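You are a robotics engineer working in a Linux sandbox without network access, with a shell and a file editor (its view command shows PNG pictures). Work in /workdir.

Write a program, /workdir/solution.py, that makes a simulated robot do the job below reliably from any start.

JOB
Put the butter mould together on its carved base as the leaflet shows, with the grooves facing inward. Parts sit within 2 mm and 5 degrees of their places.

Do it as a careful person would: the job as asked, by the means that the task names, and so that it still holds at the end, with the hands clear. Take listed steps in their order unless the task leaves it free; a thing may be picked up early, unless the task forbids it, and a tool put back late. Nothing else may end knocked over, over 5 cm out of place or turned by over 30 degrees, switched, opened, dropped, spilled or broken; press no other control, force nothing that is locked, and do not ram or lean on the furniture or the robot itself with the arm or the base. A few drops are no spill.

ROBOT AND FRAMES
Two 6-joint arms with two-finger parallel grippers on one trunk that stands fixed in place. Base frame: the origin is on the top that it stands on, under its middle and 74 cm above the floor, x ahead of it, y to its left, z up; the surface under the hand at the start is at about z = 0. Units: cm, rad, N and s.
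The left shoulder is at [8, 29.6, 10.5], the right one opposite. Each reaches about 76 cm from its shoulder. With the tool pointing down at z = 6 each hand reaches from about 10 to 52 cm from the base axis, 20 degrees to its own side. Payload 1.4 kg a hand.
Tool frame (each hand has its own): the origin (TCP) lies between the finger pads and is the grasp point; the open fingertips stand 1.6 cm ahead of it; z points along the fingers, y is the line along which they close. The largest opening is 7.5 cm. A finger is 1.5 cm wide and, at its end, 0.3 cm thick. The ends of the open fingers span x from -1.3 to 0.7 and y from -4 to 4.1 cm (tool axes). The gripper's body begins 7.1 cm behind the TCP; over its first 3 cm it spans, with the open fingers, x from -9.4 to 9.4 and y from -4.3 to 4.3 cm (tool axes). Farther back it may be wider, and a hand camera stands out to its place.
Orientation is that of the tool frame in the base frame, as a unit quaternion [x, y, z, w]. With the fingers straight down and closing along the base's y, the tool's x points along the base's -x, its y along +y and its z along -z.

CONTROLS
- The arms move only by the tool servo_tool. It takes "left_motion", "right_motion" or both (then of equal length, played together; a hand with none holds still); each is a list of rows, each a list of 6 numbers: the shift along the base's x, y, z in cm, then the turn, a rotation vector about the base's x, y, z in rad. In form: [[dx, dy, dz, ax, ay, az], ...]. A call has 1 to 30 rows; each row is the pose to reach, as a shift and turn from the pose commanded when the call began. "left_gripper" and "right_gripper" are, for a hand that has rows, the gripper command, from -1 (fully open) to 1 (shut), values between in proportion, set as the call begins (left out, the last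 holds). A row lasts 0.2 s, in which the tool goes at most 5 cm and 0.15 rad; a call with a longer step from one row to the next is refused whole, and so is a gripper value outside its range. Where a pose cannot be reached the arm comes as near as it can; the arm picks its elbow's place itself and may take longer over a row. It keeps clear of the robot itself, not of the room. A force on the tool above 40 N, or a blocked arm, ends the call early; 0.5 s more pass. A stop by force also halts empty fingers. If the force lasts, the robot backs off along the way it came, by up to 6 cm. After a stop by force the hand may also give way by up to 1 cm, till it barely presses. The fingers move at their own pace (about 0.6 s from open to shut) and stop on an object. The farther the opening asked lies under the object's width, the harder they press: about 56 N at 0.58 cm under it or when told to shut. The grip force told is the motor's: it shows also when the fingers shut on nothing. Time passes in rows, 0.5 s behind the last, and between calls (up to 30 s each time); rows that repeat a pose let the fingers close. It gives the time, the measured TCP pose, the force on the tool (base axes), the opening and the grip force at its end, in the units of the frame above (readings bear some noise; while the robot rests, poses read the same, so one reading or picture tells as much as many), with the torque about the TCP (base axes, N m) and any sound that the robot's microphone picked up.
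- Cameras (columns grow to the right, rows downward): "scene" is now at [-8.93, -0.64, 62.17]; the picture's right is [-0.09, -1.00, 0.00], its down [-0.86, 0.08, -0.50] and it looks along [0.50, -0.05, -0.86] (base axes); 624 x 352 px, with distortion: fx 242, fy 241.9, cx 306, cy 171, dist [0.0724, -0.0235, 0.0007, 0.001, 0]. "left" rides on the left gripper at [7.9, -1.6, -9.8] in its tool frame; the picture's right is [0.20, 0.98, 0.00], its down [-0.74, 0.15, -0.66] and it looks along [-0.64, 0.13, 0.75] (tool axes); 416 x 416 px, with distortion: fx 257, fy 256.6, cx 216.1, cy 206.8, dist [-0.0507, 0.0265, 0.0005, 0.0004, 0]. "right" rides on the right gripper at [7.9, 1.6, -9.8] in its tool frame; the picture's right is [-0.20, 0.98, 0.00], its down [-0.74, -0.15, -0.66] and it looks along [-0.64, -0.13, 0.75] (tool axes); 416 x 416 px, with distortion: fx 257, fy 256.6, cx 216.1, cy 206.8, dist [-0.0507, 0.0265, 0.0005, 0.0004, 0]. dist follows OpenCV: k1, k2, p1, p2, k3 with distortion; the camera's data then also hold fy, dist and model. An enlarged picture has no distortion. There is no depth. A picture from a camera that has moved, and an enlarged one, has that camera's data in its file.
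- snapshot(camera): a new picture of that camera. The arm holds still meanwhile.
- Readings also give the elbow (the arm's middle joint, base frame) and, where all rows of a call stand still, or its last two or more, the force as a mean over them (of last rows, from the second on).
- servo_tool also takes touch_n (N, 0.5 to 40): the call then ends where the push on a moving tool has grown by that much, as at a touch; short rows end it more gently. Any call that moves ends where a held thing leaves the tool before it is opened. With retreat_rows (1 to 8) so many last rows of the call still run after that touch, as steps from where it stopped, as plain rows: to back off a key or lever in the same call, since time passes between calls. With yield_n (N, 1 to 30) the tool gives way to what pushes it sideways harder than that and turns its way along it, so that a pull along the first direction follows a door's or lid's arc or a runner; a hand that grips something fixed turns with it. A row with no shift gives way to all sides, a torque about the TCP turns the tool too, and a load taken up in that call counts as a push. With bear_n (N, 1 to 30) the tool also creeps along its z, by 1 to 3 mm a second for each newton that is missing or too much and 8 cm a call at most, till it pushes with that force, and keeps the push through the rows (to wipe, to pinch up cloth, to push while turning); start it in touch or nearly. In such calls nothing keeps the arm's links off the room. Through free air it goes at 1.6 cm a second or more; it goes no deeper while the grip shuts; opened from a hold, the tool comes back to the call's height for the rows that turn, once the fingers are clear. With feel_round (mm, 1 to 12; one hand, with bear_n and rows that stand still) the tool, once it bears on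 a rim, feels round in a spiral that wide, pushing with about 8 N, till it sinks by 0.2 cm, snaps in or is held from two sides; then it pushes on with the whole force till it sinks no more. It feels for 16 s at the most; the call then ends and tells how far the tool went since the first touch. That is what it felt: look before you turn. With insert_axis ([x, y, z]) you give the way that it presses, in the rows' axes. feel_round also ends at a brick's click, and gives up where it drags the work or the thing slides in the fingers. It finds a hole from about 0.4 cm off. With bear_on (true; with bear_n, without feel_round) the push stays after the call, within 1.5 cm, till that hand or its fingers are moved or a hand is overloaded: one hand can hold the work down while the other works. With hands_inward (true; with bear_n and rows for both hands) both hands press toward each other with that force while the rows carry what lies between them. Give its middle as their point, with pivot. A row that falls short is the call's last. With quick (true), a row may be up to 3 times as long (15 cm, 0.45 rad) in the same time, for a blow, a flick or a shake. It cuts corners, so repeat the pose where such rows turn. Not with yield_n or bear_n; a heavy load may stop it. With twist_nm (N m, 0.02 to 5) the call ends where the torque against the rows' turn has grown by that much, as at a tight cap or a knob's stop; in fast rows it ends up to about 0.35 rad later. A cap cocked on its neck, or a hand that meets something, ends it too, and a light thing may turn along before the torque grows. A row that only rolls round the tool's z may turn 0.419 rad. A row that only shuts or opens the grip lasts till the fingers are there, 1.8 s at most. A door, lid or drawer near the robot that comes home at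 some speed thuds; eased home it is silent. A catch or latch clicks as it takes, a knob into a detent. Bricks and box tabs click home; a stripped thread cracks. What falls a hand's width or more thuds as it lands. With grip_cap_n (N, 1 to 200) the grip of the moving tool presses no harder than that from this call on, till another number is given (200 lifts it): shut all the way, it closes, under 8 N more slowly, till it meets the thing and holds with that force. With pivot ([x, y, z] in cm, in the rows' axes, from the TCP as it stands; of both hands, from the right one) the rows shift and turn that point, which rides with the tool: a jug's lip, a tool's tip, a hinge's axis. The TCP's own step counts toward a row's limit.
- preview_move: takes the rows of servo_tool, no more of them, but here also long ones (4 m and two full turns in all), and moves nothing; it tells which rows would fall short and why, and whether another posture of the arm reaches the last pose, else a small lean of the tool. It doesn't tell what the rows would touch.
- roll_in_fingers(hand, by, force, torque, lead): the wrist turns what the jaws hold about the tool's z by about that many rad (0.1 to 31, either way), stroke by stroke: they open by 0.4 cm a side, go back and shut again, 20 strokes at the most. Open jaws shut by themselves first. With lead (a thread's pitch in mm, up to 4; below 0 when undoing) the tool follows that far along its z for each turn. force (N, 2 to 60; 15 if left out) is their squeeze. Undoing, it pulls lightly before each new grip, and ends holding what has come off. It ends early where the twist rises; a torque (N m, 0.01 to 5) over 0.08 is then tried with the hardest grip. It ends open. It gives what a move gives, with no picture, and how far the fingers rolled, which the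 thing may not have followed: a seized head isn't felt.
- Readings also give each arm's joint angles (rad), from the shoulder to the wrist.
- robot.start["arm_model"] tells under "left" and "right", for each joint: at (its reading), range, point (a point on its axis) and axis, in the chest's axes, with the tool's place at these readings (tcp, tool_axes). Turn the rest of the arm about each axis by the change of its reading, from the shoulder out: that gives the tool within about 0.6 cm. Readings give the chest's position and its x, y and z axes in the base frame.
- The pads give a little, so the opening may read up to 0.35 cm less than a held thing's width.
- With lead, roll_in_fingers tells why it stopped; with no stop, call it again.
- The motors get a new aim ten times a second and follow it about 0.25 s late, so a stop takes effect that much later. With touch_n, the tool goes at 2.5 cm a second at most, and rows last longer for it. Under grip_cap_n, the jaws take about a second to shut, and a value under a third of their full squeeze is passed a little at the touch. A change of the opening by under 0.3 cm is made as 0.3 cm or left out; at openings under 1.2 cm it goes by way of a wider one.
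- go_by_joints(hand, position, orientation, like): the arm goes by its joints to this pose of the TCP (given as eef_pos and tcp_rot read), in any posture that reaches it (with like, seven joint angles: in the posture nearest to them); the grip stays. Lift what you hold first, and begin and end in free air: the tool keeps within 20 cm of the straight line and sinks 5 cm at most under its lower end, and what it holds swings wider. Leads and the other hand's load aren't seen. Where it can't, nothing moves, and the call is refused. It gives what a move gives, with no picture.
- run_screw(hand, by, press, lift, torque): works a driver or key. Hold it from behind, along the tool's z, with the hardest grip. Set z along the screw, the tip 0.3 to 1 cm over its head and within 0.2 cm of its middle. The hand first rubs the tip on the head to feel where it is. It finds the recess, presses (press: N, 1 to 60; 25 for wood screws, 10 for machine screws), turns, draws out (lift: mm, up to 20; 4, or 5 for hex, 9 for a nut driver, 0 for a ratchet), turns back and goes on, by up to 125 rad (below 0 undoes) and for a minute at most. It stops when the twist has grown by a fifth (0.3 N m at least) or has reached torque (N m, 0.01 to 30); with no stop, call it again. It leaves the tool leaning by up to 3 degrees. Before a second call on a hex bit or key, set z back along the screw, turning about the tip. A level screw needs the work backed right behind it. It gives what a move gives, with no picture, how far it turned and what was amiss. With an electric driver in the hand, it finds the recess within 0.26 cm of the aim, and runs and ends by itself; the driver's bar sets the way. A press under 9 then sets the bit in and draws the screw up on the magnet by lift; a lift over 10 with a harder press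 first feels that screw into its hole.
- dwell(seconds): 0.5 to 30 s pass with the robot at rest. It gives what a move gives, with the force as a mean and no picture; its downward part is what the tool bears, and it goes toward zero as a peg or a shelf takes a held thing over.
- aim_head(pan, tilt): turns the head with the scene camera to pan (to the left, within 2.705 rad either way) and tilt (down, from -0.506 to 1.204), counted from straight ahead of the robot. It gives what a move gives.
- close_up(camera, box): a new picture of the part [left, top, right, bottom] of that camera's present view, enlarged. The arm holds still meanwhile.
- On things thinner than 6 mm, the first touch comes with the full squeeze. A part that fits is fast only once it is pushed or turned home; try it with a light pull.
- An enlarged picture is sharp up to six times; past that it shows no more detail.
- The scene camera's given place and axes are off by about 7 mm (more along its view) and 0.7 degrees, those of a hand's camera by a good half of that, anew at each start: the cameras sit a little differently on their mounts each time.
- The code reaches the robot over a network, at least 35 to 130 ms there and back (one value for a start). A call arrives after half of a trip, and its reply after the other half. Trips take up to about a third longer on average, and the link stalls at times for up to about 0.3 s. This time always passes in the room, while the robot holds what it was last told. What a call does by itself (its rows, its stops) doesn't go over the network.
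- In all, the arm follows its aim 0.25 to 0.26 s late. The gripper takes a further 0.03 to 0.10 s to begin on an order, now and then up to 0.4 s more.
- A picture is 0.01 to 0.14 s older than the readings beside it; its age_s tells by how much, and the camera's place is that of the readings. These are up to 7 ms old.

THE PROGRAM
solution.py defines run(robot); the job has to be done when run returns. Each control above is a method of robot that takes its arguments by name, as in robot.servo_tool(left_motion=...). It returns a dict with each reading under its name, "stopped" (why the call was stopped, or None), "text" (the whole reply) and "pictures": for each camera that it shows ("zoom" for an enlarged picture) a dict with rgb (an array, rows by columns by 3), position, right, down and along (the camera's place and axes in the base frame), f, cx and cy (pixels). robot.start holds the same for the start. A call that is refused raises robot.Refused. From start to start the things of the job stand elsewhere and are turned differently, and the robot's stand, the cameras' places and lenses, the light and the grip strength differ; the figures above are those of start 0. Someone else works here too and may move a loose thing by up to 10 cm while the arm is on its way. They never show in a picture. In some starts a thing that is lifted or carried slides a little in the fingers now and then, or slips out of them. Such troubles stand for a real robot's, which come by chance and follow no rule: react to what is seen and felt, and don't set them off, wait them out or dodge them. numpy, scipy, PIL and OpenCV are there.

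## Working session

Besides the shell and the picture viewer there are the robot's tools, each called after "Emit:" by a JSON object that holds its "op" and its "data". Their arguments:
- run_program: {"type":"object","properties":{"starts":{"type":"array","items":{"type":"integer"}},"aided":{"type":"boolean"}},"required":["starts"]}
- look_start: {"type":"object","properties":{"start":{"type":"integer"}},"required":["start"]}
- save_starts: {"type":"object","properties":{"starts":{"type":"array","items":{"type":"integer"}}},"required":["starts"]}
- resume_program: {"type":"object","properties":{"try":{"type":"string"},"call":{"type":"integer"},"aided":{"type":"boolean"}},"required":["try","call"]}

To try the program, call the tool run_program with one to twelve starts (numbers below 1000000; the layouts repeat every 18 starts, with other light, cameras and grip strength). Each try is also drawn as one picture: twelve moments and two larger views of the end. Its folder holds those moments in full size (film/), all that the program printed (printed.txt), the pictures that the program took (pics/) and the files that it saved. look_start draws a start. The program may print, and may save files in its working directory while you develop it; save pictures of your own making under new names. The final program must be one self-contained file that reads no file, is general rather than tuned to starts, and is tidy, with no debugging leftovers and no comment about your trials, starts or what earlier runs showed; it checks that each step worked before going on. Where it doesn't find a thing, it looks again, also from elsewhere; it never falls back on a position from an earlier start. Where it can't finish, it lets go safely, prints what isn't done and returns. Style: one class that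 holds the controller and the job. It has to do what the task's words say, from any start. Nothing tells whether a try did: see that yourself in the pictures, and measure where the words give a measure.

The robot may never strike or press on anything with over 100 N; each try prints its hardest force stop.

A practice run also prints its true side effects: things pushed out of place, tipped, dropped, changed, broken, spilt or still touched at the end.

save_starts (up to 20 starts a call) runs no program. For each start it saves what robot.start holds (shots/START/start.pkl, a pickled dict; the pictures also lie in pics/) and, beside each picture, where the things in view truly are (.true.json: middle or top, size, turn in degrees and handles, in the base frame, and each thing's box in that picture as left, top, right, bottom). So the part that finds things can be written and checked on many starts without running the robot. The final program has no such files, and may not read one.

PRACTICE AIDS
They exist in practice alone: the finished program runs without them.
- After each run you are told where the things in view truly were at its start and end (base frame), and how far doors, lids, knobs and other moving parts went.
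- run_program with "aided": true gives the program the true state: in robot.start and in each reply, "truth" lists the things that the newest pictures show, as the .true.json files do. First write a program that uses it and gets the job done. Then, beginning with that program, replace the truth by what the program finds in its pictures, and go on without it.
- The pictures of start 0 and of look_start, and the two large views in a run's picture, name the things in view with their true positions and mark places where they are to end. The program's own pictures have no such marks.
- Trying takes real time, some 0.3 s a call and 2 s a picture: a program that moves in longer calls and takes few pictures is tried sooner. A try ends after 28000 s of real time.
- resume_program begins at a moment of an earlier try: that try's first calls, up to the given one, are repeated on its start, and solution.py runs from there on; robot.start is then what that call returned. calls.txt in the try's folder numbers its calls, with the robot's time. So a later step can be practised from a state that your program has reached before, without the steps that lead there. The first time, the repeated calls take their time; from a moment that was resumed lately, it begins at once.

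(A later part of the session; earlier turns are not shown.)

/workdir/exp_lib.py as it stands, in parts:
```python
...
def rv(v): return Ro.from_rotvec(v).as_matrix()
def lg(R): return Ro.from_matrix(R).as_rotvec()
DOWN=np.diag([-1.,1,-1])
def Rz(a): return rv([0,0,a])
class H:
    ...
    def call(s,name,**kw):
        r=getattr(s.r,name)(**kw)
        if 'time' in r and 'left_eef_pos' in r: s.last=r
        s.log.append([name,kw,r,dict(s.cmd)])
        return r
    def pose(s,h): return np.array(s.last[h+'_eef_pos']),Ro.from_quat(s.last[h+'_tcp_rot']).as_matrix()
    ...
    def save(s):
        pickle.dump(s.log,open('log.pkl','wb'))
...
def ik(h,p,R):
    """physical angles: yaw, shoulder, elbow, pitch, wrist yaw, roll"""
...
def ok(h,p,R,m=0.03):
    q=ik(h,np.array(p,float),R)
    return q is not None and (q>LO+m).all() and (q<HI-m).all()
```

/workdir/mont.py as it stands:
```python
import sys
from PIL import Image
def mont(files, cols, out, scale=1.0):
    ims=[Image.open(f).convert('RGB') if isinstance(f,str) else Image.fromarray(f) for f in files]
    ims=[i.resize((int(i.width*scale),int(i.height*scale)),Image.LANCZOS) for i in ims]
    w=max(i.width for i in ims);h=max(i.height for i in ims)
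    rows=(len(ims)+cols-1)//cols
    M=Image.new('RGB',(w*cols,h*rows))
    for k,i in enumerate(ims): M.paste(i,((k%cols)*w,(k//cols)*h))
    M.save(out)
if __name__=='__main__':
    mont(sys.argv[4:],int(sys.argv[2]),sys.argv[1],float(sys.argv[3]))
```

View /workdir/tmp/a.png

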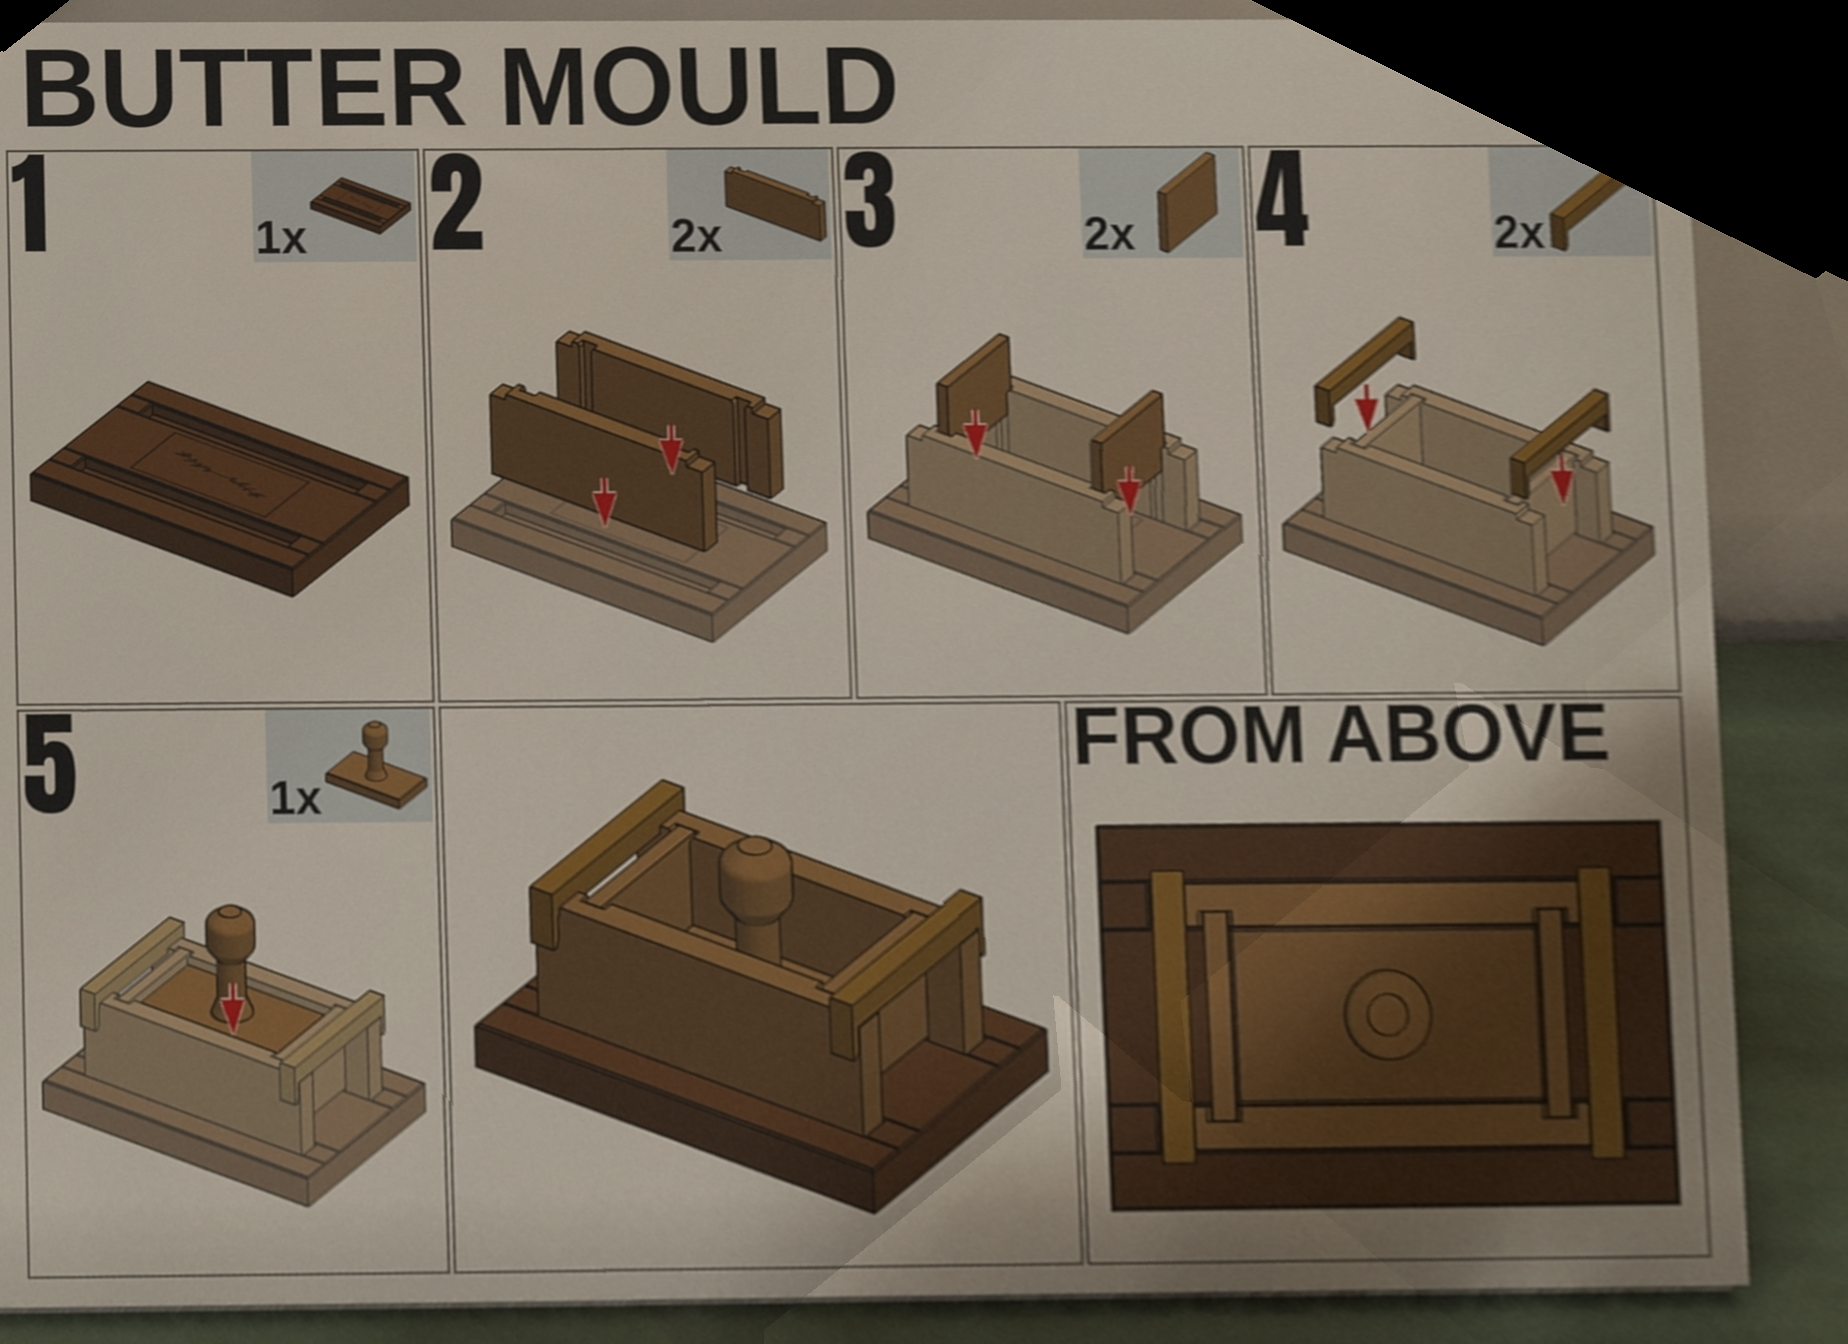

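```bash
cd /workdir; cat >> exp_lib.py <<'EOF'
def fkq(h,q):
    B=np.array([6,30. if h=='left' else -30.,10.5])
    fp=q[1]+q[2]-np.pi/2; pit=fp+q[3]
    p=np.array([2,0,0.])+rv([0,q[1],0])@[0,0,26.4]+rv([0,fp,0])@[24.5,0,6]+rv([0,pit,0])@[7.4,0,0]
    R=rv([0,pit,0])@Rz(np.pi/2-q[4])@rv([q[5],0,0])@np.array([[0,0,1],[0,1,0],[-1,0,0.]])
    p=p+16.63*R[:,2]+4.4*R[:,0]
    return B+Rz(q[0])@p,Rz(q[0])@R
def goq(s,h,p,R,hold=1,**kw):
    q0=ik(h,*s.cmd[h]); q1=ik(h,np.array(p,float),R)
    n=2
    while True:
        P=[fkq(h,q0+(q1-q0)*i/n) for i in range(n+1)]
        if all(np.linalg.norm(a[0]-b[0])<3.5 and np.linalg.norm(lg(a[1]@b[1].T))<0.14 for a,b in zip(P,P[1:])): break
        n+=1
    P=P[1:]+[P[-1]]*hold
    while P:
        p0,R0=s.cmd[h]; c=P[:18]; P=P[18:]
        s.cmd[h]=c[-1]
        r=s.call('servo_tool',**{h+'_motion':[list(map(float,np.r_[a-p0,lg(b@R0.T)])) for a,b in c]},**kw)
        if r['stopped'] or 'reach' in r['text']: print('PROBLEM',r['stopped'],[k for k in r if 'reach' in k])
    return r
CAM={'right':(np.array([7.9,1.6,-9.8]),np.array([-.64,-.13,.75])),'left':(np.array([7.9,-1.6,-9.8]),np.array([-.64,.13,.75]))}
def view_pose(h,T,dist,yaw,tilt,up=15):
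    """tool pose so that target T is 'up' degrees above the image centre"""
    R=Rz(np.radians(yaw))@rv([0,-np.radians(tilt),0])@DOWN
    c,a=CAM[h]; d=rv(np.array([0,1,0])*np.radians(up))@a
    d/=np.linalg.norm(d)
    return np.array(T)-R@(c+dist*d),R
def zoom_at(s,h,T,half):
    p,R=s.pose(h); c,a=CAM[h]; sg=1 if h=='right' else -1
    d=R.T@(np.array(T)-p)-c
    x=216+257*(d@[-.2*sg,.98,0])/(d@a); y=207+257*(d@[-.74,-.15*sg,-.66])/(d@a)
    x=np.clip(x,half,416-half);y=np.clip(y,half,416-half)
    return s.call('close_up',camera=h,box=[int(x-half),int(y-half),int(x+half),int(y+half)])
EOF
cat > solution.py <<'EOF'
import sys; sys.path.insert(0,'/workdir')
from exp_lib import *
def run(robot):
    h=H(robot)
    rng=np.random.default_rng(0)
    T={(o['name'].split()[-1],i):o for i,o in enumerate(robot.start['truth'])}
    goq(h,'right',(34,-25,15),rv([0,-.2,0])@DOWN)
    def views(t,n,zmin,dist,half=None):
        k=0;L=[]
        for _ in range(3000):
            p,R=view_pose('right',t,rng.uniform(*dist),rng.uniform(-110,150),rng.uniform(-25,45),rng.uniform(10,20))
            if ok('right',p,R,.08) and p[2]>zmin and p[0]>15 and p[0]+p[1]<36 and p[1]<6:
                L.append((ik('right',p,R)[5],p,R))
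                if len(L)==n: break
        for _,p,R in sorted(L,key=lambda a:a[0]):
            goq(h,'right',p,R); h.call('snapshot',camera='right')
            if half: zoom_at(h,'right',t,half)
    for (nm,i),o in T.items():
        c=np.array(o['centre']); a=np.radians(o['yaw'])
        if nm=='base': views(c,14,11,(19,28))
        if nm=='side' and c[1]>-5:
            views(c+Rz(a)@[6.5,0,2.5],6,12,(15,20),70)
        if nm=='plunger': views(c,4,13,(20,30),90)
        if nm=='tie' and c[0]<40: views(c,5,9,(16,24),90)
    h.save()
EOF
```

```text
(no output)
```

Emit:
{"op": "run_program", "data": {"starts": [13], "aided": true}}

```text
start 13: the program ran to its end; ended at 72 s after 76 calls; force stops 0; side effects: none; picture: runs/005_start13/film.png
truly, at the start (base frame, cm): carved mould base middle [36.3, -24.2, 1.1], turned -176.0 degrees; grooved mould side middle [12.3, -15.1, 3.1], turned -43.0 degrees; mould end board middle [49.2, -33.6, 2.7], turned -33.0 degrees; brass tie middle [57.1, -19.1, 1.3], turned -22.0 degrees; grooved mould side middle [21.9, 1.0, 3.1], turned -38.0 degrees; mould end board middle [58.6, -35.2, 2.7], turned -30.0 degrees; brass tie middle [37.6, -2.7, 1.3], turned 46.0 degrees; butter plunger middle [25.6, 10.7, 4.2], turned -34.0 degrees; coarse salt crock middle [21.2, 45.3, 6.0], turned -30.0 degrees; butter mould leaflet middle [59.5, 6.0, 13.3], turned -46.0 degrees
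truly, at the end (base frame, cm): carved mould base middle [36.3, -24.2, 1.1], turned -176.0 degrees; grooved mould side middle [12.3, -15.1, 3.1], turned -43.0 degrees; grooved mould side middle [21.9, 1.0, 3.1], turned -38.0 degrees; mould end board middle [58.6, -35.2, 2.7], turned -30.0 degrees; brass tie middle [37.6, -2.7, 1.3], turned 46.0 degrees; butter plunger middle [25.6, 10.7, 4.2], turned -34.0 degrees; coarse salt crock middle [21.2, 45.3, 6.0], turned -30.0 degrees; butter mould leaflet middle [59.5, 6.0, 13.3], turned -46.0 degrees
```

```bash
cd /workdir; ls runs/005_start13/pics/*zoom.png | wc -l; python3 mont.py tmp/a.png 3 1.4 $(ls runs/005_start13/pics/*zoom.png | head -6); python3 mont.py tmp/b.png 3 1.3 $(ls runs/005_start13/pics/*zoom.png | tail -9)
```

```text
15
```

View /workdir/tmp/a.png

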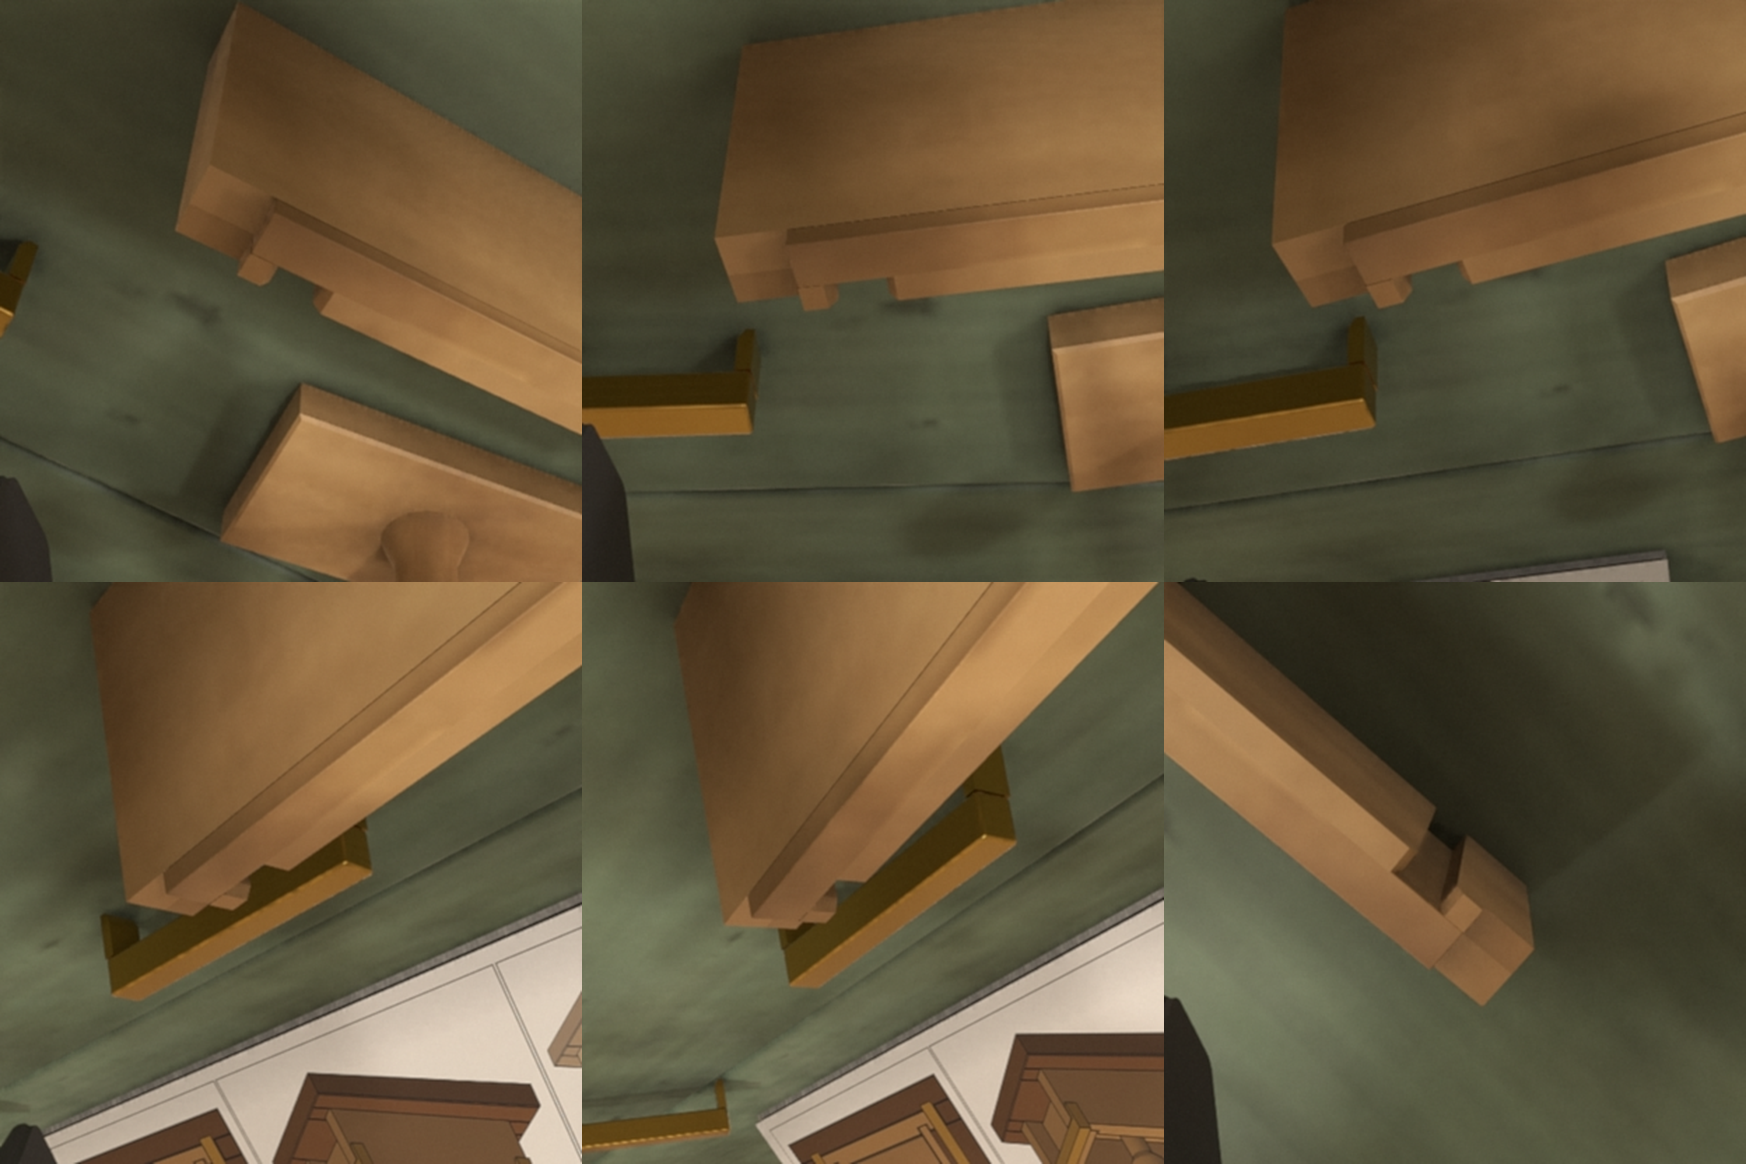

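View /workdir/tmp/b.png

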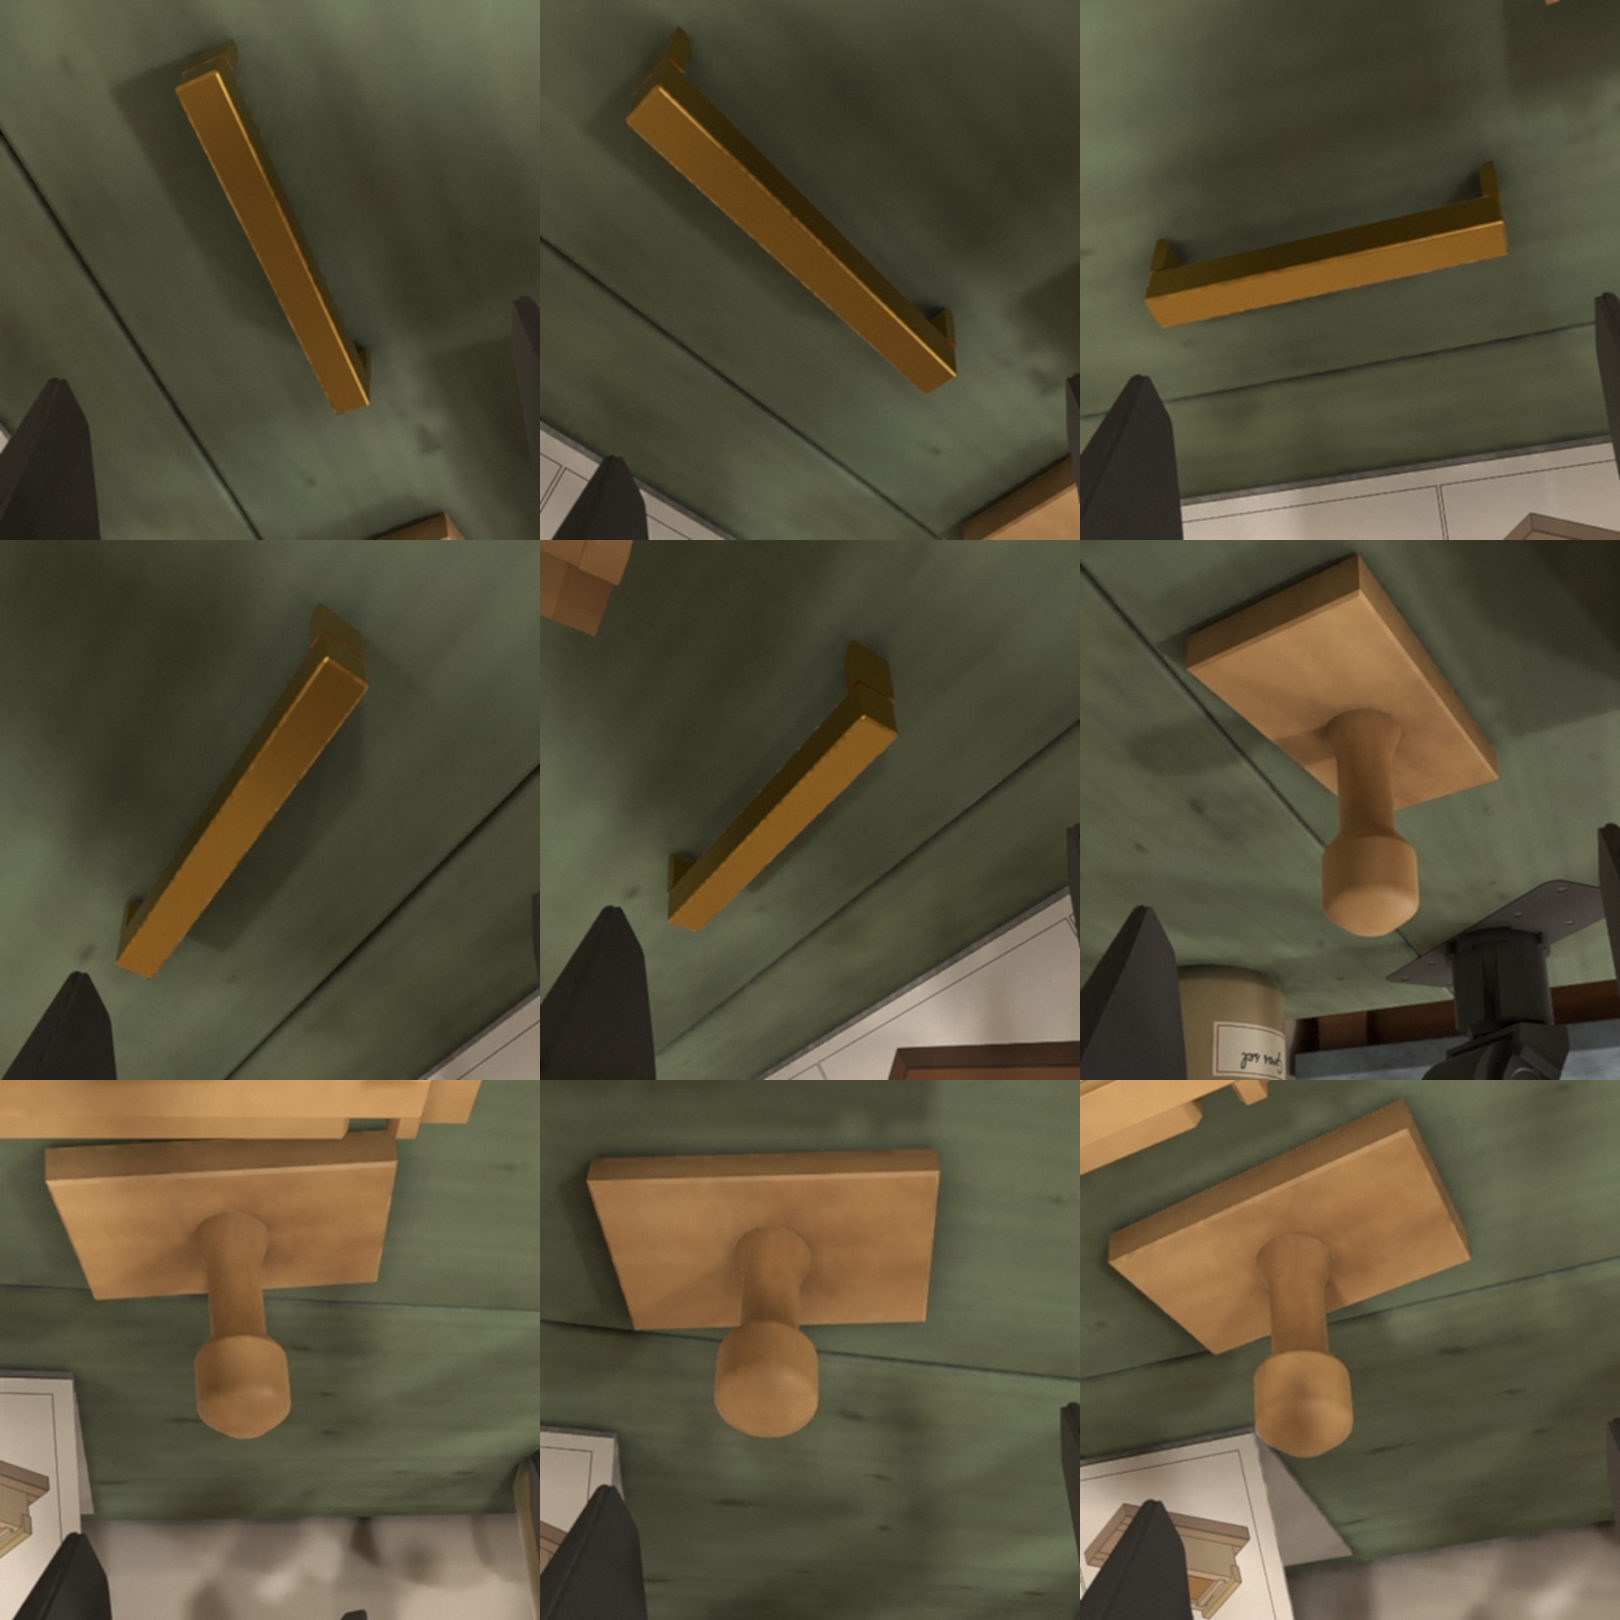

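```bash
cd /workdir; cat > tmp/col.py <<'EOF'
import pickle,json,numpy as np,cv2
import matplotlib; 
EOF
python3 -c "import matplotlib" ; python3 -c "import numba"; python3 -c "import cv2,scipy,numpy;print(cv2.__version__,scipy.__version__,numpy.__version__)"
cat > tmp/col.py <<'EOF'
import pickle,json,numpy as np,cv2,sys
sys.path.insert(0,'/workdir')
from mont import mont
ims=[]
for s in range(18):
    st=pickle.load(open(f'shots/{s}/start.pkl','rb'))
    for cam in('scene','right'):
        im=cv2.GaussianBlur(st['pictures'][cam]['rgb'].astype('f4'),(0,0),.7)+4
        a=np.log(im[...,0]/im[...,1]); b=np.log(im[...,1]/im[...,2])
        Hh=np.histogram2d(b.ravel(),a.ravel(),bins=150,range=[[-.2,1.3],[-.5,1.0]])[0]
        v=np.clip(np.log1p(Hh)*40,0,255).astype('u1')
        v=cv2.applyColorMap(cv2.resize(v,(200,200),interpolation=0),cv2.COLORMAP_TURBO)[...,::-1].copy()
        for t in (0,.2,.4,.6): v[:,int((t+.5)/1.5*200)][::3]=255
        for t in (0,.4,.8): v[int((t+.2)/1.5*200)][::3]=255
        ims.append(v)
mont(ims,8,'tmp/a.png')
EOF
python3 tmp/col.py
```

```text
4.12.0 1.16.1 2.3.5Traceback (most recent call last):
  File "<string>", line 1, in <module>
    import matplotlib
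ModuleNotFoundError: No module named 'matplotlib'
Traceback (most recent call last):
  File "<string>", line 1, in <module>
    import numba
ModuleNotFoundError: No module named 'numba'
```

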